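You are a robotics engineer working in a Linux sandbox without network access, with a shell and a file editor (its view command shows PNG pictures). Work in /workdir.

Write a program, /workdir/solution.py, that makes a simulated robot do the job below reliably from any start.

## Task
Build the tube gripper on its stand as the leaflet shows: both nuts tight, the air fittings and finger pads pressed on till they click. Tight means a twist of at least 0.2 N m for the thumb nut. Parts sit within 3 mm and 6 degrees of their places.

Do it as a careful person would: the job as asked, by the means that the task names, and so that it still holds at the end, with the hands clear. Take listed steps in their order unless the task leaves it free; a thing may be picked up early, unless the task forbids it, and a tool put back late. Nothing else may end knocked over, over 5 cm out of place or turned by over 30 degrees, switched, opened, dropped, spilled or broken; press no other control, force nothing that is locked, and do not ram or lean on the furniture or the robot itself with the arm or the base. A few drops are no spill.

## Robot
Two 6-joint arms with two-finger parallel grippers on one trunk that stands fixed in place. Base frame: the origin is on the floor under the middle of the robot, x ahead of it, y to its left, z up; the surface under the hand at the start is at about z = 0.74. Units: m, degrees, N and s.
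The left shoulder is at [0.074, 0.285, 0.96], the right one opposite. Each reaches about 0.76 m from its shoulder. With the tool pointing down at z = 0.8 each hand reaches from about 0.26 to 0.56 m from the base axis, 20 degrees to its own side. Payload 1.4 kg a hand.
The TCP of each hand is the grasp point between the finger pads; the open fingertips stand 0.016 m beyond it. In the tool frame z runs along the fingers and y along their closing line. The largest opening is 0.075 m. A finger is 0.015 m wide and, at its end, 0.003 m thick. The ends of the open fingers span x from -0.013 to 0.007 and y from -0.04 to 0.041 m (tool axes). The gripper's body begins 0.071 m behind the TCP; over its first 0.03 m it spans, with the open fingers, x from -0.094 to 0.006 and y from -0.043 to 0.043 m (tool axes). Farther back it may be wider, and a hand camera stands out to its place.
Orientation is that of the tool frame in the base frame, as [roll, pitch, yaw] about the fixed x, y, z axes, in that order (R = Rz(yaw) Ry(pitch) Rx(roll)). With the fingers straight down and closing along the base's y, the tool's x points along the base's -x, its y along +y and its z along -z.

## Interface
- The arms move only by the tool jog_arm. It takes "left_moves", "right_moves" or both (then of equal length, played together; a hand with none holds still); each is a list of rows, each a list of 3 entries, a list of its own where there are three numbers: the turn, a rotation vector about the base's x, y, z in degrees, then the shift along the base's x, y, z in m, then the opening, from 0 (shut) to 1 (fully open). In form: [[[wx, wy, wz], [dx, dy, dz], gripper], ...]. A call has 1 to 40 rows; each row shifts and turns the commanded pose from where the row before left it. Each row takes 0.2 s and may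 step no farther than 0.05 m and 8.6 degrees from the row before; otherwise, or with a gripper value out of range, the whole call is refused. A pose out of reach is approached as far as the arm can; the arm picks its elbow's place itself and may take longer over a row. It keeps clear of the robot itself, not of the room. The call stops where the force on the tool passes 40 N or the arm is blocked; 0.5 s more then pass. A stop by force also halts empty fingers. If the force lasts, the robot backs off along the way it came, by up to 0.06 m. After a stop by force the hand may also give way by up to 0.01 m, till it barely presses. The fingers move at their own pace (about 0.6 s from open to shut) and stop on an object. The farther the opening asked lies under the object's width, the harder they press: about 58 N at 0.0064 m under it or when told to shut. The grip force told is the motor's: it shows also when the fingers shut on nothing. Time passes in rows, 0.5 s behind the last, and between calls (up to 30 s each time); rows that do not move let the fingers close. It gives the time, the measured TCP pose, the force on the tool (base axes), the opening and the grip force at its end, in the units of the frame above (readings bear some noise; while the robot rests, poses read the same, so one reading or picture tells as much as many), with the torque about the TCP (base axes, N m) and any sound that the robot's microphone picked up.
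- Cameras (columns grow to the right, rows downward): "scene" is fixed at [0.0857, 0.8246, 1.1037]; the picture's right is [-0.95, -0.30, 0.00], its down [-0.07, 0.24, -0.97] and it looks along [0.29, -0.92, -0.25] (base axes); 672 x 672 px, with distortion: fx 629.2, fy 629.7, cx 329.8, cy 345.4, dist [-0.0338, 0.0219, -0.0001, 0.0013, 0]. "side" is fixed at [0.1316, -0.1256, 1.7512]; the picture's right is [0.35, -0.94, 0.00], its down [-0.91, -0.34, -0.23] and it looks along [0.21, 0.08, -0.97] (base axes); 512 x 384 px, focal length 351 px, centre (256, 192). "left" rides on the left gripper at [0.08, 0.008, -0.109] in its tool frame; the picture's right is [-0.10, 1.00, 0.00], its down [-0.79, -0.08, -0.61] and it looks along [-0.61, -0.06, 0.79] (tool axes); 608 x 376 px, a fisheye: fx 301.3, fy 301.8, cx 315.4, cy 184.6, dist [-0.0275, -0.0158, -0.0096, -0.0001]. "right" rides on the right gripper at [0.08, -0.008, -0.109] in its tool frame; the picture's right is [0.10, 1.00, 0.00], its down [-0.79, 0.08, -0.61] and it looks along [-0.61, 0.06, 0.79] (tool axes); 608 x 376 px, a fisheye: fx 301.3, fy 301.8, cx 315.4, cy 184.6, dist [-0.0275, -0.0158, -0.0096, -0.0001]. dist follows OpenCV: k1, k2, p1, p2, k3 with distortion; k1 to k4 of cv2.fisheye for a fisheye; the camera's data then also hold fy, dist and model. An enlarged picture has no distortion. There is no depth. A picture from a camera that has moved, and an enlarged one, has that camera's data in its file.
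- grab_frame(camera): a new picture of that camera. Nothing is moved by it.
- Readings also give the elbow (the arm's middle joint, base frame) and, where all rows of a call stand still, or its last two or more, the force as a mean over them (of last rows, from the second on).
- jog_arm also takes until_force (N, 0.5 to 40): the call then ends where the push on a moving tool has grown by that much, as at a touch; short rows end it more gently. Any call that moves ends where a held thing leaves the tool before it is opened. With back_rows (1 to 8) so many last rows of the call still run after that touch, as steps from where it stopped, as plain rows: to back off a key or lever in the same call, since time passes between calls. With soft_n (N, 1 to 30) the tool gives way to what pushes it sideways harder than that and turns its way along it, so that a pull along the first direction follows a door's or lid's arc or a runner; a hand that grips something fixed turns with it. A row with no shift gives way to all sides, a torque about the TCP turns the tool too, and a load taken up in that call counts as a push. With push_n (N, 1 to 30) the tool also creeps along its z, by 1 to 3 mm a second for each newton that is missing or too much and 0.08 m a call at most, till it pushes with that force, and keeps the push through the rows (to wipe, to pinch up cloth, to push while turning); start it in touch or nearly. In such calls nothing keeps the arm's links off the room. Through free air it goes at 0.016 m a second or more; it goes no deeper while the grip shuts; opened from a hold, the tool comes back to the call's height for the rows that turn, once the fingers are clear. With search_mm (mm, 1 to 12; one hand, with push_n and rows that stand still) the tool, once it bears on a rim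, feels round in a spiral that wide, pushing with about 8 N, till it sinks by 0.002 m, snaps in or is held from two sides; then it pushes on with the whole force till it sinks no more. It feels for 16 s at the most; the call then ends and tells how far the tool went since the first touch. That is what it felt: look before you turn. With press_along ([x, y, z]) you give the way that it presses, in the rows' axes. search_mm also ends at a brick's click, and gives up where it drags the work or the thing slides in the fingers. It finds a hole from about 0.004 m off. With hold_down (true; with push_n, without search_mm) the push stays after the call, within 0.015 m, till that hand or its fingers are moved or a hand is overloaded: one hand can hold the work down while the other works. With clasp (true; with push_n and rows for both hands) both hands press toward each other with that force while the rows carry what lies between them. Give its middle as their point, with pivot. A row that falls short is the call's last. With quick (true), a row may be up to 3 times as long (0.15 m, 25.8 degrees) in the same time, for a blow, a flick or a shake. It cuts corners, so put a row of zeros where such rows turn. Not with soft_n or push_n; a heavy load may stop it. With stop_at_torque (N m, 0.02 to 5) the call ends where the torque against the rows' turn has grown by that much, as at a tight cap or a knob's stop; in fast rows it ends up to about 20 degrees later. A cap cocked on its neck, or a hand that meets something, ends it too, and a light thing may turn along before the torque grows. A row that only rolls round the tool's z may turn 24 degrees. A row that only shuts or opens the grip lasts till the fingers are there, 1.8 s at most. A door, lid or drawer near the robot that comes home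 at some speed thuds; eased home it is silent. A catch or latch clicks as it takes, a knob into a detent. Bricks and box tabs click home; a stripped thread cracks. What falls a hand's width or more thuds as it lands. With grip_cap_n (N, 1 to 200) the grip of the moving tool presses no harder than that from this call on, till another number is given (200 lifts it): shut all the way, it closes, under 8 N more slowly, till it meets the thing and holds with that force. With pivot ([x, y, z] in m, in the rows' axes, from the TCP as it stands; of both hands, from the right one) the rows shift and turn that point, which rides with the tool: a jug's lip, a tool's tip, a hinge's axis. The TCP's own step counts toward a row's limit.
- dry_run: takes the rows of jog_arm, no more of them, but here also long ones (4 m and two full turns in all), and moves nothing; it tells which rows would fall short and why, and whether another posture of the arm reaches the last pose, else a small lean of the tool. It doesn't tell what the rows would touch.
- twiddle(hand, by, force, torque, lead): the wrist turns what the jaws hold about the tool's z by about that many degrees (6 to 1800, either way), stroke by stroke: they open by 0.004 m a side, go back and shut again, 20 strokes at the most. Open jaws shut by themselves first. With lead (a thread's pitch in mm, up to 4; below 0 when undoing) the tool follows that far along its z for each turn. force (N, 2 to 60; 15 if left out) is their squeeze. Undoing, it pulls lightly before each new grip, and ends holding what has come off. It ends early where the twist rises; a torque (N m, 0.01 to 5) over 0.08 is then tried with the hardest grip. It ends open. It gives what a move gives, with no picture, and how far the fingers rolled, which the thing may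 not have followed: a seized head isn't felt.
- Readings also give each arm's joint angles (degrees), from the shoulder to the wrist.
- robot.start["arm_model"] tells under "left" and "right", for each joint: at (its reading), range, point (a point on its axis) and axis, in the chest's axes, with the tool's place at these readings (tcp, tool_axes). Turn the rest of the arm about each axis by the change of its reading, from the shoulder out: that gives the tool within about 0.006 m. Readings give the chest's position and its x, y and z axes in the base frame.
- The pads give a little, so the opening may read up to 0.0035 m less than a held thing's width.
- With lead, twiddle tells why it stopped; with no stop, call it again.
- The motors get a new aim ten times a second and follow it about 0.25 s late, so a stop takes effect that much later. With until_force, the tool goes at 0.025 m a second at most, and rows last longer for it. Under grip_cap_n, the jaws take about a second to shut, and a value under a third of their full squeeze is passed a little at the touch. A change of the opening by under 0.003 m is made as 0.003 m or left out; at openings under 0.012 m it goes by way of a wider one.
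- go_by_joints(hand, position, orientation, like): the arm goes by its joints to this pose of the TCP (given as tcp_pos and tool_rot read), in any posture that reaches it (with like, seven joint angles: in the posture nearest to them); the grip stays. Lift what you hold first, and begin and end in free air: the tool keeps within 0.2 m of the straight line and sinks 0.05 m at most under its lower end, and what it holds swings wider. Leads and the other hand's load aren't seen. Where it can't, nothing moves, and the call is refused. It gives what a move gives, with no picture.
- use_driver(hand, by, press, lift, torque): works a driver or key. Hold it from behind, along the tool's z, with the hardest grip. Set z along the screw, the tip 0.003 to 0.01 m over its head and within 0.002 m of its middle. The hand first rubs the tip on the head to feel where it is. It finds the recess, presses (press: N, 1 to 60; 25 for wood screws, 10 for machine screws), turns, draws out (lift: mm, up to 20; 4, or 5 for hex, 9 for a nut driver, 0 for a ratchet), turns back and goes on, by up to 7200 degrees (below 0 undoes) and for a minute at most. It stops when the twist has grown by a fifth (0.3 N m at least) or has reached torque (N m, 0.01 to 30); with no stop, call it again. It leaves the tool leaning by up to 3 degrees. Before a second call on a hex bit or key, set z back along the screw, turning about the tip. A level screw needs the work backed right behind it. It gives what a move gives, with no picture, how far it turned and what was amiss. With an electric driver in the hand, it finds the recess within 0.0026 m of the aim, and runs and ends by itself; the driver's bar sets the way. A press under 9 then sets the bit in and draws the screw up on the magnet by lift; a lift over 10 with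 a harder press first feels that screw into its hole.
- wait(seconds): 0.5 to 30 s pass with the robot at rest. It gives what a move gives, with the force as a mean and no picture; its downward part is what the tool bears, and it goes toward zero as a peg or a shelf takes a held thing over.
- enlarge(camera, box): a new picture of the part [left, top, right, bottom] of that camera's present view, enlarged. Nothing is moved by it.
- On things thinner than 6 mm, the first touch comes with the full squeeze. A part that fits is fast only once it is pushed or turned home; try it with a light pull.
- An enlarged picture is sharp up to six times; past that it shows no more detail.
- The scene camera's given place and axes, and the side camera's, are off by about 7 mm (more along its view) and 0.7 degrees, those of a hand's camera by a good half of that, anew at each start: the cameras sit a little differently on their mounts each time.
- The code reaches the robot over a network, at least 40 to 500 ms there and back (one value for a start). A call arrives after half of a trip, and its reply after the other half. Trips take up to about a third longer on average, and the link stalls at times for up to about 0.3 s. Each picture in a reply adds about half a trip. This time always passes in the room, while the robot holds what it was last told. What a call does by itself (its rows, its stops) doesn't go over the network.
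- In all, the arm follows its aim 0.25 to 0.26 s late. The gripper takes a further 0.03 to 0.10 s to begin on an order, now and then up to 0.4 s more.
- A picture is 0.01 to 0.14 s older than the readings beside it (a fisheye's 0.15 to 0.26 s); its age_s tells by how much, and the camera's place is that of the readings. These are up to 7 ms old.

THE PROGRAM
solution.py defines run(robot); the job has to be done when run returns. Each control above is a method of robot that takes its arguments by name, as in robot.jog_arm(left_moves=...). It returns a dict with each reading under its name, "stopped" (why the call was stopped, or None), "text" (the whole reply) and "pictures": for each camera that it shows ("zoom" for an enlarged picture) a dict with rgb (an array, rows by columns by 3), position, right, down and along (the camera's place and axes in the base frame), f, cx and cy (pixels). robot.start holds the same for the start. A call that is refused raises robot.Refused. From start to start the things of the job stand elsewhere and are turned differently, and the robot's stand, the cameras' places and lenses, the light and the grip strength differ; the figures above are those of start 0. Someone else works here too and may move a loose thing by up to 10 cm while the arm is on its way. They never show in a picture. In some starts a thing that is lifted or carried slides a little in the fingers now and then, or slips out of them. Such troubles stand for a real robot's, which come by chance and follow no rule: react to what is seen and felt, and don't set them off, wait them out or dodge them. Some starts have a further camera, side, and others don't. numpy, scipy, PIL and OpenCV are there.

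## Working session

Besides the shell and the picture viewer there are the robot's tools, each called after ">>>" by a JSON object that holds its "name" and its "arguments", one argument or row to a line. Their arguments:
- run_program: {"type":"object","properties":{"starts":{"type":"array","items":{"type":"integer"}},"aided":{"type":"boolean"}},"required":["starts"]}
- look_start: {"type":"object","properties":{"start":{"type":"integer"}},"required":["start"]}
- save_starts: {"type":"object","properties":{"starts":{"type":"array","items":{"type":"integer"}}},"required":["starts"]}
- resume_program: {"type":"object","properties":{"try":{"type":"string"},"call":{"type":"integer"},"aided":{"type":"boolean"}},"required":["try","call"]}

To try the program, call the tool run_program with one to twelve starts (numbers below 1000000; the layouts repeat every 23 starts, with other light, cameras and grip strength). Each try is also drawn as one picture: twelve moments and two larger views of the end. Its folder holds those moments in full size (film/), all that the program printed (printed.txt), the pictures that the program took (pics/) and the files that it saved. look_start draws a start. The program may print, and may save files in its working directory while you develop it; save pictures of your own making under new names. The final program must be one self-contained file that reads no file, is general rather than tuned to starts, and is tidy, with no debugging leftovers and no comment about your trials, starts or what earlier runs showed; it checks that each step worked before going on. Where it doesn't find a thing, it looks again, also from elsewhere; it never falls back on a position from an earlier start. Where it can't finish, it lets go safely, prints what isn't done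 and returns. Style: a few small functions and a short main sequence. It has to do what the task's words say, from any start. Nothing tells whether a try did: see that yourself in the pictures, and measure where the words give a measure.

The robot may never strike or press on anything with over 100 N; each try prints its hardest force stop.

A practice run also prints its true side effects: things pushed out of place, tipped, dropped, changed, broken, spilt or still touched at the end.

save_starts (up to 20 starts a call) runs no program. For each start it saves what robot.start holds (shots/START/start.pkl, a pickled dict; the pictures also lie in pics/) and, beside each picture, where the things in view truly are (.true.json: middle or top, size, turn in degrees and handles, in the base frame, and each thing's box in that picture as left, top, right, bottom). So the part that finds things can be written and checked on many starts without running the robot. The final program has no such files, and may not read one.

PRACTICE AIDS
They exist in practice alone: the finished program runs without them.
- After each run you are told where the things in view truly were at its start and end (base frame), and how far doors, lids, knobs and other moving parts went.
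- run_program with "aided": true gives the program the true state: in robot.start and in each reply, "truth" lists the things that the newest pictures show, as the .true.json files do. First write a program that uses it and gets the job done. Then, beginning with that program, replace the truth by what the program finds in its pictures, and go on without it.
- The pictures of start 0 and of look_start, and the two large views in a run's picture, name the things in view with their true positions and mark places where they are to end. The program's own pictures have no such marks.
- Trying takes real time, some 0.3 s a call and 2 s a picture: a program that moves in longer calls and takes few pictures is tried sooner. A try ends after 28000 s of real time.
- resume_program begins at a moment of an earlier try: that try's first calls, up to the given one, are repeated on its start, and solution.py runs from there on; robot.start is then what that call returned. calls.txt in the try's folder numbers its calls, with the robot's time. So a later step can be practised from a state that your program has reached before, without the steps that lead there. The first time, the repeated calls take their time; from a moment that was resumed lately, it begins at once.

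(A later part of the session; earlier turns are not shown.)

```bash
cd /workdir; cat src/c_parts.py src/m_main.py src/k_fit.py
```

```text
# ---------------------------------------------------------------- the kit and the hand

ANY, GREY, BLACK, YELLOW, GOLD, ORANGE, RED, BLUE = range(8)
BOTH = (-1, 1)


def finger_pieces(width, sections):
    """Both fingers as convex pieces; a section gives z, the back edge, the inner face's relief and the thickness."""
    cuts = [[(x, width / 2 + relief + y, z) for x in (back, 6) for y in (0, thick)]
            for z, back, relief, thick in sections]
    return [(np.array(a + b) * [1, side, 1], BLACK) for a, b in zip(cuts, cuts[1:]) for side in BOTH]


FINGER = ((16, -6.7, 0, 2.85), (-10.65, -29, 0.65, 6.9), (-30, -47.3, 2.1, 13.5), (-56, -90, 3, 22), (-74, -94, 3, 22))


@functools.cache
def hand(width):
    """The gripper in the tool frame: fingers, rail, motor, and last the camera's stalk and the camera."""
    body = (slab(104, 88, -92, -70, -42), rod(62, -200, -92, -44, 0, 8), slab(90, 24, -135, -119, 32),
            place(at(80, 0, -109) @ spin(Y, -37.6), slab(28, 44, -28, 0)))
    return Shape(finger_pieces(width, FINGER) + [(piece, BLACK) for piece in body], step=5)


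def fingertips(width):
    shape = Shape(finger_pieces(width, FINGER[:3]), step=0.8)
    shape.edges = shape.edges[(abs(shape.edges[:, 5]) > 0.3) | (shape.edges[:, 2] > 15.9)]
    return shape


def fitting(colour):
    stem = np.vstack([ring(3.6, 0), rod(5.9, 1.8, 12)])
    return Shape([(stem, GOLD), (rod(14.4, 12, 18), GOLD), (rod(13.7, 18, 37.6), colour)], [(ring(4.9, 37.7), ANY)], 0.8)


def body():
    solids = [(slab(152, 40, 0, 6.8), GREY), (slab(45.2, 29.6, 6.8, 62), GREY), (slab(59.6, 15.5, 62, 68), GREY),
              (slab(57.8, 26, 26, 54, 0, 28), BLACK), (slab(58, 38, 32, 48, 0, -34), GREY)]
    marks = []
    for side, colour in zip(BOTH, (RED, BLUE)):
        solids += [(slab(17.6, 19.6, 68, 76, 18 * side), GREY), (slab(6, 10, 76, 119, 18 * side), GREY)]
        marks += [(ring(7.1, 6.8, 62 * side), ANY), (ring(9.3, 6.8, 36 * side, 11), ANY),
                  (rect(10.8, 8.6, 54, 16 * side, 31.2), BLACK), (ring(20.8, 48, 16 * side, -40), colour),
                  (ring(6.3, 48, 16 * side, -40), ANY)]
    return Shape(solids, marks, 2)


def pad():
    ribs = [place(at(8 * side, y, 10) @ spin(Y, 90 * side), rect(16, 1.7, 0)) for side in BOTH for y in (-5, 5)]
    return Shape([(slab(16, 20, 0, 10), ORANGE), (slab(15.8, 19.8, 10, 19.8), ORANGE)],
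                 [(outline, ORANGE) for outline in ribs + [rect(8.5, 12.6, 0)[::-1]]], 0.8)


# Each part's origin is the middle of its underside as it is fitted; the stand's lies on its block between the studs.
SHAPES = {
    "stand": Shape([(slab(188.9, 118.9, -27.6, -11.9, 0, -10.2), BLACK), (slab(152, 48, -11.9, 0), GREY)]
                   + [(rod(5.8, 0, 33.5, 62 * side, 0, 16), ANY) for side in BOTH],
                   [(rect(180.4, 14.3, -11.7, 0, -59.1), YELLOW)]
                   + [(ring(8.6, 0, 36 * side, 10.8), BLACK) for side in BOTH], 2.5),
    "dowel": Shape([(np.vstack([rod(8, 1.6, 30.4), rod(5.7, 0, 32)]), ANY)], step=0.8),
    "spacer": Shape([(slab(152, 44, 0.3, 12), BLUE)],
                    [(ring(size, z, x * side, y)[::way], ANY) for side in BOTH for z, way in ((12, 1), (0.3, -1))
                     for size, x, y in ((7.3, 62, 0), (9.5, 36, 11))], 2),
    "body": body(),
    "nut": Shape([(rod(15, 0, 4.3), GOLD), (rod(25.5, 4.3, 16, corners=32), GOLD)],
                 [(ring(7.3, 16), ANY), (ring(7.3, 0)[::-1], ANY)], 0.8),
    "sensor": Shape([(slab(10, 8, 0, 36.8), YELLOW), (slab(9.85, 7.8, 36.8, 44), BLACK)], step=0.8),
    "red fitting": fitting(RED),
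    "blue fitting": fitting(BLUE),
    "finger": Shape([(slab(16, 19.9, 0, 34), BLACK)],
                    [(rect(6.4, 10.4, 34), BLACK), (rect(6.4, 10.4, 0)[::-1], BLACK)], 0.8),
    "pad": pad(),
    "board": Shape([(slab(600, 320, -10, 0), ANY), (slab(165, 24, 0, 12.5, 202.5, 100), GREY),
                    (slab(80, 24, 0, 15, 157.5, 35), GREY)] + [(slab(8, 60, 0, 10, x, -55), GREY) for x in (-250, -160)],
                   [(ring(size, 12.5, x, 100), BLACK) for x, size in ((135, 9), (180, 7), (225, 9), (270, 7))], 4),
    "neighbours": Shape([(slab(150, 145, -10, 66, 400, 140), ANY),
                         (np.vstack([rect(480, 200, -10, 80, 365), rect(480, 20, 290, 80, 455)]), ANY)], step=50),
    "robot": Shape([(slab(250, 980, 800, 900, 40), ANY)]
                   + [(rod(130, 900, 1020, 60, 300 * side, 8), ANY) for side in BOTH], step=50),
}

# The leaflet's steps: the part, its seat on the stand, the height above it at which it meets its hole or post, the
# height to which it slides under a light push, and that push.
Step = collections.namedtuple("Step", "kind seat entry proud push")
STEPS = ([Step("dowel", at(36 * side, 10.8, -12), 12, 0, 2) for side in BOTH]
         + [Step("spacer", at(), 33.5, 0, 2), Step("body", at(z=12), 21.5, 0, 2)]
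         + [Step("nut", at(62 * side, 0, 18.8), 14.7, 6.5, 2) for side in BOTH]
         + [Step("sensor", at(16 * side, 31.2, 42), 24, 0, 2) for side in BOTH]
         + [Step("red fitting", at(-16, -40, 48), 12, 5.5, 7), Step("blue fitting", at(16, -40, 48), 12, 5.5, 7)]
         + [Step("finger", at(18 * side, 0, 88), 43, 0, 2) for side in BOTH]
         + [Step("pad", at(18 * side, 0, 122), 9, 1.5, 7) for side in BOTH])
CLICKING = ("red fitting", "blue fitting", "pad")
END_FOR_END = ("dowel", "spacer", "finger")


@functools.cache
def built(count):
    """The shape of the stand after that many steps."""
    members = [(SHAPES["stand"], np.eye(4))] + [(SHAPES[step.kind], step.seat) for step in STEPS[:count]]
    return Shape([(place(T, corners), colour) for shape, T in members for corners, colour in shape.solids],
                 [(place(T, corners), colour) for shape, T in members for corners, colour in shape.marks], 1.5)


# ---------------------------------------------------------------- the job

def stow(bench):
    """Lets go safely and takes both hands out of the way."""
    recover(bench)
    for arm in bench.arms:
        with contextlib.suppress(Trouble):
            bench.swing(arm, arm.rest)


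def run(robot):
    bench = Bench(robot)
    try:
        calibrate(bench)
        survey(bench, "body", thorough=True)
        bring_near(bench)
        for step in STEPS:
            install(bench, step)
        print("The gripper is built.")
    except (Trouble, robot.Refused) as trouble:
        print(f"Stopped: {trouble}. Not fitted: " + ", ".join(step.kind for step in STEPS[bench.done:]))
    stow(bench)
# ---------------------------------------------------------------- fitting parts

# Offsets at which to feel for a hole: along the camera's line of sight, where pictures tell least, and across it.
TAPS = ((0, 0), (0, 0), (1, 0), (-1, 0), (0, 1), (0, -1), (0, 0), (2, 0), (-2, 0), (1, 1), (-1, -1), (1, -1), (-1, 1),
        (0, 2), (0, -2), (3, 0), (-3, 0))
SHAKES = ((0, 0), (3, 0), (0, 3), (-3, 0), (0, -3))


def watch(bench, arm, step, reach=9):
    """Corrects the stand's pose from what the arm sees round a seat."""
    middle = Thing(step.kind, bench.one("stand").T @ step.seat).middle()
    fit_stand(bench, arm.shoot(middle, 45 + SHAPES[step.kind].radius), reach)


def push_home(arm, most):
    """Pushes down where the tool is, harder and harder, till something clicks."""
    clicks, start = arm.clicks, arm.tool(arm.goal)
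    with contextlib.suppress(Stopped):
        for force in range(10, most + 1, 4):
            if arm.clicks == clicks and norm((arm.under_load() - start)[:2, 3]) < 5:
                arm.drive(arm.command(arm.goal, -force * Z), pace=6)
    arm.drive(arm.command(arm.goal), pace=15)


def insert(bench, step, thing):
    """Takes a part to its seat, feels for the hole, slides the part in and lets go."""
    stand, shape = bench.one("stand"), thing.shape
    ways = [np.eye(4)] + [about(shape.middle, spin(Y, 180))] * (step.kind in END_FOR_END)
    move = fetch(bench, thing, stand.T @ step.seat @ np.array(ways), step.entry + 20)
    arm, seat, slack = move.arm, inv(stand.T) @ move.T, 0  # slack: how much higher than thought the rim was felt

    def tool(height, offset=(0, 0)):
        return stand.T @ at(*offset, height + slack) @ seat @ inv(arm.hold)

    def push(height, offset, force, pace=4):
        """Pushes the part down towards a height, and tells at which it ends."""
        with contextlib.suppress(Stopped):
            arm.glide(tool(height, offset), pace, -force * Z)
        if not arm.holds():
            raise Trouble(f"the {step.kind} slipped out")
        return (thing.middle(inv(stand.T) @ arm.under_load() @ arm.hold) - thing.middle(seat))[2] - slack

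    approach(bench, arm, tool(step.entry), 15)
    watch(bench, arm, step)
    bench.touched = True
    sight = unit((inv(stand.T) @ tool(0) @ arm.mount - seat)[:3, 3])
    axes = spin(Z, heading(sight))[:2, :2] * [1.2 + 0.6 * norm(sight[:2]) ** 2, 1.2]
    for count, offset in enumerate(TAPS @ axes.T):
        if not any(TAPS[count]):
            arm.glide(tool(step.entry + 15))
            feel_hold(bench, arm)
            if not bench.relief().clears(tool(step.proud)[None], move.release, 0, -3)[0]:
                raise Trouble(f"the {step.kind} has slid too far in the fingers")
            arm.settle(tool(step.entry + 7), 1.5, 1)
            watch(bench, arm, step, 3)
        arm.settle(tool(step.entry + (6 if any(TAPS[count]) else 3), offset), 0.8)
        height = push(step.entry - 9, offset, step.push)
        if height < step.entry - 3.5:
            break
        slack = np.clip(slack + height - step.entry, slack, 6)
    else:
        raise Trouble(f"the {step.kind} does not go in")
    for more, shake in zip((3, 4, 5, 6, 6), SHAKES):
        before, height = height, push(step.proud - 2, offset + shake, step.push + more)
        if height < step.proud + (3.5 if height > before - 1 else 1.5):
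            break
    height = push(max(height, 0), offset, step.push, 12)
    if step.kind in CLICKING:
        push_home(arm, 26)
    elif push(height, offset, 0, 12) + slack > step.entry - 3.5:
        raise Trouble(f"the {step.kind} jams")
    bench.things.remove(thing)
    with counting_on(bench, thing):
        release(bench, arm, move.release)


@contextlib.contextmanager
def counting_on(bench, thing):
    """For a while, takes a thing to be there."""
    bench.things.append(thing)
    try:
        yield
    finally:
        bench.things = bench.without(thing)


def sighted(bench, step):
    """The step's part as it is seen on its hole or post, or None."""
    stand, shape, fits = bench.one("stand"), SHAPES[step.kind], []
    for azimuth in (0, 70, -70):
        top = place(stand.T @ step.seat, Z[None] * (shape.corners[:, 2].max() - 6))[0]
        with counting_on(bench, Thing(step.kind, stand.T @ step.seat @ at(z=step.proud))):
            view = look(bench, top, 40 + shape.radius, 170 + shape.radius, azimuth, 45)
            fit_stand(bench, view)
        blockers = blockers_of(view, bench.things, top, shape.radius)
        fits += [refine(view, shape, T, T, spread(1, [0.6, 0.6, 3]), blockers, (5, 3, 2))
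                 for T in stand.T @ step.seat @ at(z=np.arange(0, step.entry + 2, 2.5))]
        if plausible(step.kind, max(fits, key=by_merit)):
            return Thing(step.kind, max(fits, key=by_merit).T)
    return None


def press(bench, step, thing):
    """Presses on a push-fit part with the shut fingertips."""
    stand, relief, top = bench.one("stand"), bench.relief(), thing.shape.corners[:, 2].max()
    yaws, leans = np.mgrid[0:360:15, -40:41:10].reshape(2, -1)
    touches = inv(stand.T) @ thing.T @ at(z=top) @ downward(yaws, leans) @ at(3 * np.sign(leans), 0, -16)
    options = []
    for arm in bench.arms:
        q = arm.reach(stand.T @ touches)
        room = elbow_room(arm, relief, stand.T @ touches, 30)
        for i in np.flatnonzero((room > 4) & relief.clears(at(z=-5) @ stand.T @ touches, 0, 6)):
            give = arm.strain(q[i], thing.middle(), -30 * Z, 0)
            if leeway(q[i] + give) > -6:
                options.append(((leans[i] / 15) ** 2 + abs(give).max() / 4 + max(0, 15 - room[i]) / 5
                                + 2 * bench.dice.random(), arm, touches[i]))
    if not options:
        raise Trouble(f"no finger gets at the {step.kind}")
    _, arm, touch = min(options, key=by_first)
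    with counting_on(bench, thing):
        approach(bench, arm, stand.T @ touch, 25, 0)
        watch(bench, arm, step)
        for _ in range(4):
            arm.settle(at(z=5) @ stand.T @ touch, 0.8)
            arm.glide(stand.T @ touch, 3, -3 * Z)
            if norm((arm.under_load() - stand.T @ touch)[:2, 3]) < 1.3:
                break
        push_home(arm, 30)
        rise(bench, arm, 30)


def strokes(bench, step):
    """The arm and the run of grips, in the stand's frame, that turn a nut farthest at one go."""
    stand, relief, options = bench.one("stand"), bench.relief(), []
    for arm, lean in itertools.product(bench.arms, range(-60, 61, 10)):
        grips = step.seat @ at(z=13.5) @ downward(-np.arange(0, 720, 3), lean) @ at(z=-8)
        fine = elbow_room(arm, relief, stand.T @ grips, 25) > 3
        fine[fine] = relief.clears(stand.T @ grips[fine], 35, 4, 1)
        runs = [list(run) for usable, run in itertools.groupby(range(len(grips)), fine.__getitem__) if usable]
        options += [(len(run) / (1 + (lean / 35) ** 2) * (1 + 0.2 * bench.failures * bench.dice.random()), arm, grips[run])
                    for run in runs if len(run) > 4]
    if not options:
        raise Trouble("no hand gets at the nut")
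    return max(options, key=by_first)[1:]


def screw(bench, step):
    """Turns a nut down, stroke by stroke, till the fingers slip on it against a firm twist. Tells whether they did."""
    stand = bench.one("stand")
    arm, grips = strokes(bench, step)
    approach(bench, arm, stand.T @ grips[0], 30, 35)
    watch(bench, arm, step)
    arm.settle(at(z=20) @ stand.T @ grips[0], 1.5)
    arm.settle(stand.T @ grips[0], 1)
    path = arm.reach(stand.T @ grips[np.linspace(0, len(grips) - 1, 1 + (len(grips) + 3) // 5).round().astype(int)])
    twists, stiff, firm, stroke = [0.1] * 3, 0, 0, path[:1]
    for _ in range(9 * 120 // (len(grips) - 1) + 12):
        back, stroke = [arm.command(q) for q in stroke[::-1]], path[:2] if stiff else path
        try:
            turn = [arm.command(q, -2 * Z) for q in stroke]
            reply = arm.drive(arm.command(arm.q), 35, *back, 35, 16 if stiff else 20, *turn, quick=not stiff)
            twists.append(reply[arm.side + "_wrist_torque"][2])
            twist = twists[-1] - min(np.median(twists), 0.12)
            stiff, firm = (stiff + 1, firm + (twist > max(0.22, 0.36 - 0.02 * stiff))) if twist > 0.1 else (0, 0)
        except Stopped:
            stiff += 1
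        if firm > 1 and stiff > 2:
            break
    release(bench, arm, 35)
    return firm > 1


def retrieve(bench):
    """Looks for the part that was last taken in hand, if it has gone astray."""
    last, bench.sought = bench.sought, None
    if last and last not in bench.things:
        survey(bench, last.kind, last.middle() * [1, 1, 0] + BOARD * Z)


def loose(bench, kind):
    """A loose part of a kind; it is looked for if none is known."""
    retrieve(bench)
    if not bench.all(kind):
        survey(bench, kind)
    return bench.all(kind)[bench.failures % len(bench.all(kind))]


def install(bench, step):
    """Does one step of the leaflet, and goes on trying till the part is seen to sit right and is fast."""
    seen, height, fast, clicks, bench.failures = None, 0, False, sum(arm.clicks for arm in bench.arms), 0
    for arm in bench.arms:
        arm.mishaps = []
    for _ in range(14):
        try:
            if bench.astray:
                refind_stand(bench)
            if bench.touched:
                seen, bench.touched = sighted(bench, step), False
                height = seen and (inv(bench.one("stand").T @ step.seat) @ seen.T)[2, 3]
            clicked = step.kind in CLICKING and sum(arm.clicks for arm in bench.arms) > clicks
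            if seen and height < 2.5 + 1.5 * clicked and (fast or clicked or not step.proud):
                bench.done, bench.sought = bench.done + 1, None
                bench.one("stand").shape = built(bench.done)
                return
            bench.touched = bool(seen)
            if not seen:
                insert(bench, step, loose(bench, step.kind))
            elif height > step.proud + 4.5 or not step.proud:
                with counting_on(bench, seen):
                    insert(bench, step, seen)
            elif step.kind == "nut":
                fast = screw(bench, step)
            else:
                press(bench, step, seen)
                fast = height < 2.5
        except Trouble as trouble:
            recover(bench, trouble)
    raise Trouble(f"the {step.kind} could not be fitted")
```

```bash
cd /workdir; cat src/h_look.py src/e_find.py
```

```text
# ---------------------------------------------------------------- looking round

def look(bench, point, radius, distance, azimuth=0, slant=20, arms=None):
    """A view of a point past shut fingers, from as near that azimuth and slant as an arm gets."""
    azimuths, slants, factors = np.reshape(np.meshgrid(range(-100, 101, 10), range(3, 76, 8), (0.85, 1, 1.2, 1.5, 1.9)), (3, -1))
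    relief, options = bench.relief(), []
    others = [planes for planes in planes_of(bench.things) if outside([planes], point) > 3]
    for arm in arms or [arm for arm in bench.arms if not arm.load]:
        T = downward(heading(point - arm.base) + azimuths, slants - 19)
        eyes = point - (distance * factors)[:, None] * (T[:, :3, :3] @ unit(np.array([-0.33, 0, 0.94])))
        T[:, :3, 3] = eyes - T[:, :3, :3] @ arm.mount[:3, 3]
        q = arm.reach(T)
        cost = (0.5 * abs(azimuths - azimuth) + abs(slants - slant) + 60 * abs(factors - 1)
                + 0.08 * abs(q - arm.goal).sum(1) + 60 * hidden(others, eyes, point))
        fine = np.flatnonzero((leeway(q) > 5) & (T[:, 1, 3] * arm.sign > -160))
        fine = fine[np.argsort(cost[fine])[:400]]
        options += [(cost[i], arm, q[i]) for i in fine[relief.clears(T[fine], 0, 16, 20)]]
    if not options:
        raise Trouble("no camera gets a view")
    _, arm, q = min(options, key=by_first)
    bench.travel(arm, q, 0)
    return arm.shoot(point, radius)


def fit_mount(bench, arm):
    """Finds how the camera sits on the hand from where it sees the fingertips."""
    for yaw in (20, -30, 70):
        bench.travel(arm, arm.reach(at(340, 400 * arm.sign, 985) @ downward(yaw * arm.sign)), 75)
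        arm.drive(75)
        view = arm.shoot(arm.tool(arm.q)[:3, 3], 62)
        view.camera, view.eye, view.hand, shape = arm.mount, arm.mount[:3, 3], [], fingertips(arm.width)
        fit = max((refine(view, shape, T, np.eye(4), spread(0.3, 4.5), (), (12, 8, 5, 3, 2))
                   for reach in (8, 16) for T in search(view, shape, np.eye(4), reach)), key=by_merit)
        if fit.support > 0.68:
            arm.mount = inv(fit.T) @ arm.mount
            return
    raise Trouble(f"the {arm.side} camera does not make out its fingers")


class Calibration:
    """Solves for each arm's joint offsets, camera mount and footing, and for the landmarks' poses, from sightings."""

    def __init__(self, arms):
        self.arms, self.mounts = arms, np.array([arm.mount for arm in arms])
        self.sightings, self.marks, self.guesses = {}, [], []
        self.doubts = [1.3, 0.7, 0.7, 1.9, 1.3, 3, *[0.3] * 6, 0.5, 0.5, 0.01, 3, 3, 3] * 2

    def add(self, mark, doubts):
        self.marks.append(mark)
        self.guesses.append(mark.T)
        self.doubts += doubts

    def sight(self, views, mark, reach, cov):
        for view in views:
            view.locate()
            fit = match(view, mark, [other for other in self.marks if other is not mark], reach, cov)
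            if fit.support > 0.45 and fit.merit > 40:
                self.sightings[view, mark] = inv(view.camera) @ fit.T, fit.cov
                self.adjust()
        for view in views:
            view.locate()

    def corrections(self, x):
        """For both arms: the joints' offsets, the mounts and the footings."""
        own, bases = x[:36].reshape(2, 18), at(*np.array([arm.base for arm in self.arms]).T)
        return own[:, :6], nudge(own[:, 6:12]) @ self.mounts, bases @ nudge(own[:, 12:]) @ inv(bases)

    def adjust(self):
        seen, covs = map(np.array, zip(*self.sightings.values()))
        arms, marks = np.array([(self.arms.index(view.arm), self.marks.index(mark)) for view, mark in self.sightings]).T
        bases, q = np.array([self.arms[i].base for i in arms]).T, np.array([view.q for view, _ in self.sightings])

        def misfit(x):
            offset, mount, footing = (both[arms] for both in self.corrections(x))
            poses = self.guesses @ nudge(x[36:].reshape(-1, 6))
            return gap(seen, inv(footing @ frames(bases, q + offset)[-1] @ mount) @ poses[marks])

        x, prior = np.zeros(len(self.doubts)), np.array(self.doubts) ** -2.0
        for round_ in range(5):
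            errors = misfit(x)
            J = np.stack([misfit(x + step) - errors for step in np.eye(len(x)) / 1e3], -1) * 1e3
            total, pull = np.diag(prior), -prior * x
            for arm, error, rows, cov in zip(arms, errors, J, covs):
                play = 0.1 * rows[:, 18 * arm:18 * arm + 6]
                weight = inv(cov + play @ play.T)
                weight /= 1 + (round_ > 1) * (error @ weight @ error) / 15
                total, pull = total + rows.T @ weight @ rows, pull - rows.T @ weight @ error
            x += solve(total, pull)
        for arm, *own in zip(self.arms, *self.corrections(x)):
            arm.offset, arm.mount, arm.footing = own
        for mark, guess, step in zip(self.marks, self.guesses, x[36:].reshape(-1, 6)):
            mark.T = guess @ nudge(step)


def spot_stand(views, stand):
    """Finds the stand anew, in the view that shows it best."""
    fits = []
    for view in views:
        for _, pixel in sorted(seeds(view, "stand", []), key=by_first)[-2:]:
            for fit in identify(view, "stand", pixel, BOARD + 3, ())[:3]:
                fits.append(refine(view, stand.shape, fit.T, fit.T, spread(2, 3)))
    fits = [fit for fit in fits if plausible("stand", fit)]
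    if not fits:
        raise Trouble("the stand is not to be seen")
    T = max(fits, key=by_merit).T
    stand.T = at(*T[:2, 3], BOARD + 31) @ spin(Z, heading(T[:3, 0]))


def orbit(bench, arm, point):
    angles = (80, 20, 300), (50, 45, 280), (0, 50, 330), (-50, 45, 280), (-80, 20, 300)
    return [look(bench, point, 135, distance, azimuth, slant, [arm]) for azimuth, slant, distance in angles]


def sample_board(arm, views, stand):
    """Takes the board's colour, as this arm's camera shows it, from round the stand."""
    around = place(stand.T, ring(1, -31, corners=90) * [270, 200, 1] - 10 * Y)
    rgb = np.vstack([view.sample(view.pixels(around)[None])[0][view.shows(around)] for view in views if view.arm is arm])
    warmth = rgb[:, 0] / (rgb[:, 2] + 1)
    arm.board_colour = np.median(rgb[warmth > np.percentile(warmth, 40)], 0)


def calibrate(bench):
    """Finds the stand and the board, and calibrates both arms and their cameras on them."""
    left, right = bench.arms
    views = []
    for arm, sides in ((left, (390, 160)), (right, (-170, 50))):
        fit_mount(bench, arm)
        views += [look(bench, np.array([460, y, BOARD]), 260, 400, arms=[arm]) for y in sides]
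        arm.board_colour = np.median(views[-1].rgb.reshape(-1, 3), 0)
    stand, calibration = Thing("stand", None), Calibration(bench.arms)
    spot_stand(views, stand)
    calibration.add(stand, [1, 1.5, 5, 20, 20, 1.5])
    views += orbit(bench, right, stand.middle()) + orbit(bench, left, stand.middle())
    for reach in (35, 6):
        calibration.sight(views, stand, reach, spread(5, 20))
    for arm in bench.arms:
        sample_board(arm, views, stand)
    board = Thing("board", find_board(views[:4], stand.planes()))
    calibration.add(board, [0.05, 0.05, 2, 10, 10, 0.2])
    views += orbit(bench, right, place(board.T, np.array([[200, 50, 0]]))[0])
    for reach in (8, 3):
        calibration.sight(views, board, reach, spread(1, 6))
    if min(sum(view.arm is arm for view, _ in calibration.sightings) for arm in bench.arms) < 5:
        raise Trouble("the arms could not be calibrated")
    bench.things += [board, Thing("neighbours", board.T), stand]


def match(view, thing, others, reach, cov):
    """Fits a thing that should be within reach of where it is thought to be."""
    shape, blockers = thing.shape, blockers_of(view, others, thing.middle(), thing.shape.radius + reach)
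    starts = [thing.T, slide(view, shape, thing.T, reach, blockers, min(2.5, 0.3 + reach / 15))[1]]
    for turn in (range(-12, 13, 4) if reach > 20 else [0]) if shape.radius > 50 else ():
        starts += search(view, shape, thing.T @ spin(Z, turn), 1.3 * reach, blockers)[:1 if turn else 3]
    return max((refine(view, shape, T, thing.T, cov, blockers) for T in starts), key=by_merit)


def seat(bench, thing, view):
    """Moves a loose thing along the line of sight till it rests on what is under it, as nearly as that is known."""
    relief, way = bench.relief(thing), unit(thing.middle() - view.eye)
    racked = 11 < relief.height(thing.middle()) - BOARD < 16 and abs(thing.T[2, 2]) > 0.95
    above = (Relief((), BOARD) if racked else relief).headroom(thing.T[None], thing.shape.edges[:, :3], -4)[0]
    if -6 < above < 9:
        thing.T = at(*way * (above - np.clip(above, 0.5, 3)) / max(0.6, -way[2])) @ thing.T


def sweep(bench, attempt=0):
    """Views that cover the board and the table round it."""
    board, shift = bench.one("board").T, 25 * attempt
    spots = [(x + shift, y - shift / 2, 0) for x, ys in zip((-260, -90, 80, 250), itertools.cycle(((-90, 130), (130, -90))))
             for y in ys]
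    return [look(bench, point, 135, 330, (0, 50, -50)[attempt % 3]) for point in place(board, np.array(spots))]


def on_table(bench, point):
    x, y, _ = place(inv(bench.one("board").T), point[None])[0]
    return abs(x) < 420 and -195 < y < 270


def confusion(view, thing, things):
    """How much of a thing lies over what is known or out of sight, and how full of strange edges the view is round it."""
    hull = cv2.convexHull(np.int32(view.pixels(place(thing.T, thing.shape.corners)) / 2))
    zoom, vacant = view.zoom(thing.middle()) / 2, free_pixels(view, things)
    inner = cv2.fillConvexPoly(np.zeros_like(vacant), hull, 1)
    band = cv2.dilate(inner, np.ones((int(18 * zoom) | 1,) * 2)) - cv2.dilate(inner, np.ones((int(5 * zoom) | 1,) * 2))
    edges = view.maps(2)[8:, 40:-40, 40:-40].max(0) * vacant / 255
    clear = (inner * cv2.erode(vacant, np.ones((int(4 * zoom) | 1,) * 2))).sum() / max(inner.sum(), cv2.contourArea(hull), 1)
    return 1 - clear, (edges * band).sum() / (band.sum() + 1)


def sheen(view, dowel):
    """How much a view speaks for a steel bar there: bluish, with a gleam, the same all along, and ending there."""
    middle, axis = dowel.middle(), dowel.T[:3, 2]
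    across = np.outer(np.linspace(-3.5, 3.5, 12), unit(np.cross(axis, view.eye - middle)))
    grid = middle + np.arange(-26, 27)[:, None, None] * axis + across
    red, blue, light = tones(view.sample(view.pixels(grid)), view.arm.board_colour)
    change = sum(abs(tone - tone[16:37].mean(0)).mean(1) for tone in (2 * blue, light))
    ends = min(change[:7].mean(), change[-7:].mean()) / (change[16:37].mean() + 0.02)
    bluest, profile = np.percentile(blue[10:43], 98), light[16:37].mean(0)
    gleam = 0.2 * ramp(profile.max() - profile[[0, -1]].max(), 0.2, 0.45)
    unlike = 0.5 * ramp(bluest, 0.25, 0.17) + (bluest > 0.47 or np.median(red[10:43]) < -0.25 or profile.max() < -0.6)
    return np.clip(0.2 * (ends - 2.2) + gleam, -0.4 * (abs(axis[2]) < 0.7), 0.2) - unlike


def credit(view, kind, fit, things):
    """How much a fit speaks for a thing of that kind; a true one comes well above zero."""
    thing, score = Thing(kind, fit.T), min(fit.support - KINDS[kind].support, fit.colour - 0.3)
    if thing.shape.radius < 50:
        overlap, clutter = confusion(view, thing, things)
        plain = kind == "finger" or kind == "dowel" and (fit.support < 0.72 or abs(fit.T[2, 2]) < 0.9)
        score -= max(0, overlap - 0.15) * (0.9 if plain else 0.3) + max(0, clutter - 0.3)
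    return score + (sheen(view, thing) if kind == "dowel" else 0)


def floors(bench, point):
    """The heights at which something near a point may rest."""
    x, y, _ = place(inv(bench.one("board").T), point[None])[0]
    beyond, stand = max(abs(x) - 300, abs(y) - 160), Relief(bench.all("stand")).height(point)
    return [floor for floor, there in ((TABLE, beyond > -16), (BOARD, beyond < 16), (stand, stand > TABLE)) if there]


def candidates(bench, kind, views):
    """Things of a kind that the views may show and that are not known yet, the likeliest first."""
    found = [(1, Thing(kind, bench.one("board").T @ at(x, 35))) for x in (135, 180) if kind == "sensor"]
    cues = [(cue, view, pixel, view.points(pixel[None], BOARD + 10)[0])
            for view in views for cue, pixel in seeds(view, kind, bench.things)]
    cues = sorted((cue for cue in cues if on_table(bench, cue[3])), key=lambda cue: -cue[0])
    for _, view, pixel, point in cues[:60 if kind == "dowel" else 10]:
        if not any(score > 0.25 and hidden(thing.planes(), view.points(pixel[None], 700), view.eye, 3)[0]
                   for score, thing in found):
            fits = identify(view, kind, pixel, np.mean(floors(bench, point)[:2]), blockers_of(view, bench.things, point, 40))
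            scored = [(credit(view, kind, fit, bench.things), Thing(kind, fit.T)) for fit in fits[:3]]
            found += sorted(scored, key=by_first)[-1:]
    return [thing for score, thing in sorted(found, key=by_first)[::-1] if score > -0.03]


def inspect(bench, thing, arms=None):
    """Looks closely at a supposed thing, from more sides till it is clear how it lies. Tells whether it is there."""
    shape, kind, others, views, poses = thing.shape, thing.kind, bench.without(thing), [], [thing.T]
    for azimuth, slant in ((0, 30), (70, 45), (-70, 45)):
        view = look(bench, thing.middle(), shape.radius + 26, 165 + 1.3 * shape.radius, azimuth, slant, arms)
        views.append(view)
        blockers = blockers_of(view, others, thing.middle(), shape.radius + 20)
        expected = view.pixels(place(thing.T, telling(kind)[None]))[0]
        spots = sorted((pixel for _, pixel in seeds(view, kind, others)), key=lambda pixel: norm(pixel - expected))
        spots = [pixel for pixel in spots[:1] if 5 < norm(pixel - expected) / view.zoom(thing.middle()) < 28]
        for pixel, floor in itertools.product([expected] + spots, floors(bench, thing.middle())):
            poses += [fit.T for fit in identify(view, kind, pixel, floor, blockers)[:4]]
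        table = [[match(view, Thing(kind, T), others, 8, spread(4, 4)) for view in views] for T in poses]
        middles = np.array([[thing.middle(fit.T) for fit in row] for row in table])
        merits = [sum(fit.merit for fit in row) for row in table] - 6 * len(views) * norm(middles.std(1), axis=1)
        n = merits.argmax()
        credits = np.array([credit(view, kind, fit, others) for view, fit in zip(views, table[n])])
        best = table[n][credits.argmax()]
        if credits.max() < 0:
            return False
        thing.T = best.T
        seat(bench, thing, views[credits.argmax()])
        rivals = [merit for merit, row, middle in zip(merits, table, middles)
                  if not alike(shape, row[0].T, best.T) or norm((middle - middles[n]).mean(0)) > 6]
        if merits[n] > max(rivals, default=0) + 0.2 * best.merit and credits.sum() > 0.22:
            break
    return np.sort(credits)[-2:].sum() > 0.2


def gather(bench, kind, views, patience):
    """Adds the things of a kind that the views show and a closer look confirms."""
    def vacant(thing):
        point = thing.middle()
        return (bench.relief().height(point, -8) < point[2] + 5 or kind == "sensor" or bench.unknown > TABLE) and all(
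            norm(point - other.middle()) > 9 for other in bench.things if other.kind in HOLDS)

    tried = []
    for thing in candidates(bench, kind, views) if len(bench.all(kind)) < bench.wanted(kind) else ():
        point = thing.middle()
        misses = sum(other.kind == kind and norm(other.middle() - point) < 14 for other in bench.phantoms)
        if len(bench.all(kind)) < bench.wanted(kind) and misses <= patience and vacant(thing) and all(
                norm(point - old) > 12 for old in tried):
            tried.append(point)
            with contextlib.suppress(Trouble):
                found = inspect(bench, thing) and vacant(thing)
                (bench.things if found else bench.phantoms).append(thing)


def survey(bench, needed, near=None, thorough=False):
    """Looks for the parts that are not known, near a point first and then all over, till a needed one is found."""
    for attempt in range(0 if near is None else -1, 5):
        views = [look(bench, near, 135, 330)] if attempt < 0 else sweep(bench, attempt + bench.failures)
        for kind in list(KINDS)[1:]:
            gather(bench, kind, views, 1 + 2 * max(attempt, 0))
            bench.unknown = TABLE if len(bench.all("body")) >= bench.wanted("body") else TALLEST
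        complete = all(len(bench.all(kind)) >= bench.wanted(kind) for kind in HOLDS)
        if bench.all(needed) and (complete or attempt > 0 or not thorough):
            return
    raise Trouble(f"no {needed} is to be seen")


# ---------------------------------------------------------------- finding things

Kind = collections.namedtuple("Kind", "colour size support rests spins weight")
UPRIGHT, INVERTED, ON_FACE, ON_SIDE = (0, 0, 0), (0, 180, 0), (0, 90, 0), (90, 0, 0)
FITTING_RESTS = ((ON_FACE, 360), ((0, 103, 0), 360), (INVERTED, 1))

# The colour that gives a part away and the size of that patch, the edge support that a true match reaches, the
# ways it may rest (a tilt, and the range of headings that differ), how often it repeats round z, and its weight.
KINDS = {
    "stand": Kind(YELLOW, 50, 0.45, ((UPRIGHT, 360),), 1, 0),
    "body": Kind(ANY, 70, 0.45, ((UPRIGHT, 360), ((44, 0, 0), 360), ((-51, 0, 0), 360)), 1, 5),
    "spacer": Kind(BLUE, 70, 0.5, ((UPRIGHT, 360),), 1, 2.5),
    "red fitting": Kind(RED, 13, 0.4, FITTING_RESTS, 24, 0),
    "blue fitting": Kind(BLUE, 13, 0.4, FITTING_RESTS, 24, 0),
    "pad": Kind(ORANGE, 18, 0.4, ((UPRIGHT, 180), (INVERTED, 180), (ON_FACE, 360), (ON_SIDE, 360)), 2, 0),
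    "nut": Kind(GOLD, 20, 0.4, ((UPRIGHT, 1), (INVERTED, 1), *(((0, t, 0), 360) for t in (25, 50, 70, 90))), 24, 0),
    "sensor": Kind(YELLOW, 8, 0.45, ((UPRIGHT, 180), (ON_FACE, 360), (ON_SIDE, 360)), 2, 0),
    "finger": Kind(BLACK, 18, 0.5, ((UPRIGHT, 180), (ON_FACE, 180), (ON_SIDE, 180)), 2, 0),
    "dowel": Kind(ANY, 8, 0.45, ((UPRIGHT, 1), (ON_FACE, 180)), 24, 0),
}


class Thing:
    def __init__(self, kind, T):
        self.kind, self.T, self.shape = kind, T, SHAPES[kind]

    def middle(self, T=None):
        return place(self.T if T is None else T, self.shape.middle[None])[0]

    def planes(self):
        return self.shape.planes_at(self.T)


def planes_of(things):
    return [planes for thing in things for planes in thing.planes()]


def blockers_of(view, things, point, radius):
    """The solids of those things that may stand between the view and a ball round the point."""
    near = []
    for thing in things:
        way, offset = unit(view.eye - point), thing.middle() - point
        if norm(offset - way * max(0, offset @ way)) < radius + thing.shape.radius:
            near.append(thing)
    return planes_of(near)


@functools.cache
def rests(kind):
    """For each way in which a thing may lie, its poses by heading: touching z = 0, with its middle on the z axis."""
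    shape, step = SHAPES[kind], 8 if SHAPES[kind].radius > 50 else 15
    ways = [spin(Z, np.arange(0, span, step)) @ pose(tilt) @ at(*-shape.middle) for tilt, span in KINDS[kind].rests]
    return [at(z=-place(turns, shape.corners)[..., 2].min(1)) @ turns for turns in ways]


def alike(shape, A, B):
    """Whether two poses are turned the same, but for the shape's symmetry."""
    a, b = ((shape.corners - shape.middle) @ T[:3, :3].T for T in (A, B))
    return norm(a[:, None] - b, axis=2).min(1).max() < 0.18 * shape.radius


def free_pixels(view, things):
    """The half-size picture's pixels that neither the hand nor known things, nor the board's rim, account for."""
    mask = np.ones(np.array(view.rgb.shape[:2]) // 2, np.uint8)
    pieces = [place(view.tool, corners) for corners, _ in hand(round(view.width)).solids[:-3]]
    for thing in things:
        solids = [place(thing.T, corners) for corners, _ in thing.shape.solids]
        pieces += solids[1:] if thing.kind == "board" else solids
    for corners in pieces:
        if ((corners - view.eye) @ view.camera[:3, 2] > 5).all():
            cv2.fillConvexPoly(mask, cv2.convexHull(np.int32(view.pixels(corners) / 2)), 0)
    return cv2.erode(mask, np.ones((5, 5), np.uint8))


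def seeds(view, kind, things):
    """Pixels near which something unaccounted for might be of this kind, each with its strength."""
    maps = view.maps(2)[:, 40:-40, 40:-40] / np.float32(255)
    colour, size = KINDS[kind][:2]
    edges = maps[8:] * free_pixels(view, things)
    size *= view.zoom(view.points(np.array([view.rgb.shape[1::-1]]) / 2, BOARD)[0]) / 2
    if colour == ANY:
        blurred = np.array([cv2.GaussianBlur(layer, (0, 0), size / 2) for layer in edges])
        cue = 6 * np.sqrt(blurred[:4] * blurred[4:]).max(0)
    else:
        cue = cv2.GaussianBlur(maps[colour] * free_pixels(view, things), (0, 0), size / 2.5)
    peaks = (cue == cv2.dilate(cue, np.ones((int(size) | 1,) * 2, np.uint8))) & (cue > 0.13)
    return [(cue[v, u], np.array([u, v]) * 2 + 0.5) for v, u in np.argwhere(peaks)]


def telling(kind):
    """The middle of the faces whose colour gives a kind away."""
    faces, colour = SHAPES[kind].faces, KINDS[kind].colour
    return faces[(faces[:, 6] == colour) | (colour == ANY), :3].mean(0)


def identify(view, kind, pixel, floor, blockers):
    """The fits of a kind, in the ways it may rest on the floor, that best explain the view round a pixel."""
    shape, guesses = SHAPES[kind], []
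    reach, grain = max(0.5 * KINDS[kind].size + 6, shape.radius - 45), min(2.5, 0.4 + shape.radius / 40)
    for turns in rests(kind):
        anchors = place(turns, telling(kind)[None])[:, 0]
        poses = at(*(view.points(pixel[None], floor + anchors[0, 2]) - anchors).T) @ turns
        guesses += sorted((slide(view, shape, T, reach, blockers, grain) for T in poses), key=lambda pair: -pair[0])[:4]
    if shape.radius > 50:
        guesses = [slide(view, shape, T @ spin(Z, turn), 12, blockers, 1.5) for _, T in guesses for turn in (-6, -2, 2, 6)]
    guesses = sorted(guesses, key=by_first)[:-13:-1]
    fits = [refine(view, shape, T, T, spread(6, 5), blockers) for match, T in guesses if match > 0.8 * guesses[0][0]]
    return sorted(fits, key=lambda fit: -fit.merit)


def plausible(kind, fit, stricter=0):
    return fit.support > KINDS[kind].support + stricter and fit.colour > 0.35


def find_board(views, blockers):
    """The board's pose, from where the views show its colour rather than the table's, and then from its edges."""
    grid = np.stack(np.meshgrid(np.arange(4, 600, 6.0), np.arange(4, 600, 6.0)), -1).reshape(-1, 2)
    points = np.vstack([view.points(grid, BOARD) for view in views])
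    red, blue, light = np.hstack([tones(view.sample(grid[None])[0], view.arm.board_colour) for view in views])
    vote = ((abs(blue) < 0.06) * 1.0 - (abs(blue - 0.15) < 0.06)) * (abs(red + 0.04) < 0.09) * (light > -0.5)
    best, bins = (-np.inf, None), [np.arange(-1000, 1000, 5)] * 2
    for yaw in np.arange(-105, -75):
        x, y, _ = place(spin(Z, -yaw), points).T
        cells = np.histogram2d(x, y, bins, weights=vote)[0] / (np.histogram2d(x, y, bins)[0] + 0.1)
        _, score, _, (j, i) = cv2.minMaxLoc(cv2.blur(cells, (65, 121)))
        best = max(best, (score, spin(Z, yaw) @ at(5 * i - 997.5, 5 * j - 997.5, BOARD)), key=by_first)
    T, cov = best[1], spread([0.1, 0.1, 1.5], [6, 6, 0.5])
    for reaches, view in itertools.product(((12, 8, 5), (5, 3, 2)), views):
        fit = refine(view, SHAPES["board"], T, T, cov + spread([0.01, 0.01, 0.1], [0.7, 0.7, 0.1]), blockers, reaches)
        if fit.support > 0.4:
            T, cov = fit.T, fit.cov
    return at(*T[:2, 3], BOARD) @ spin(Z, heading(T[:3, 0]))
```

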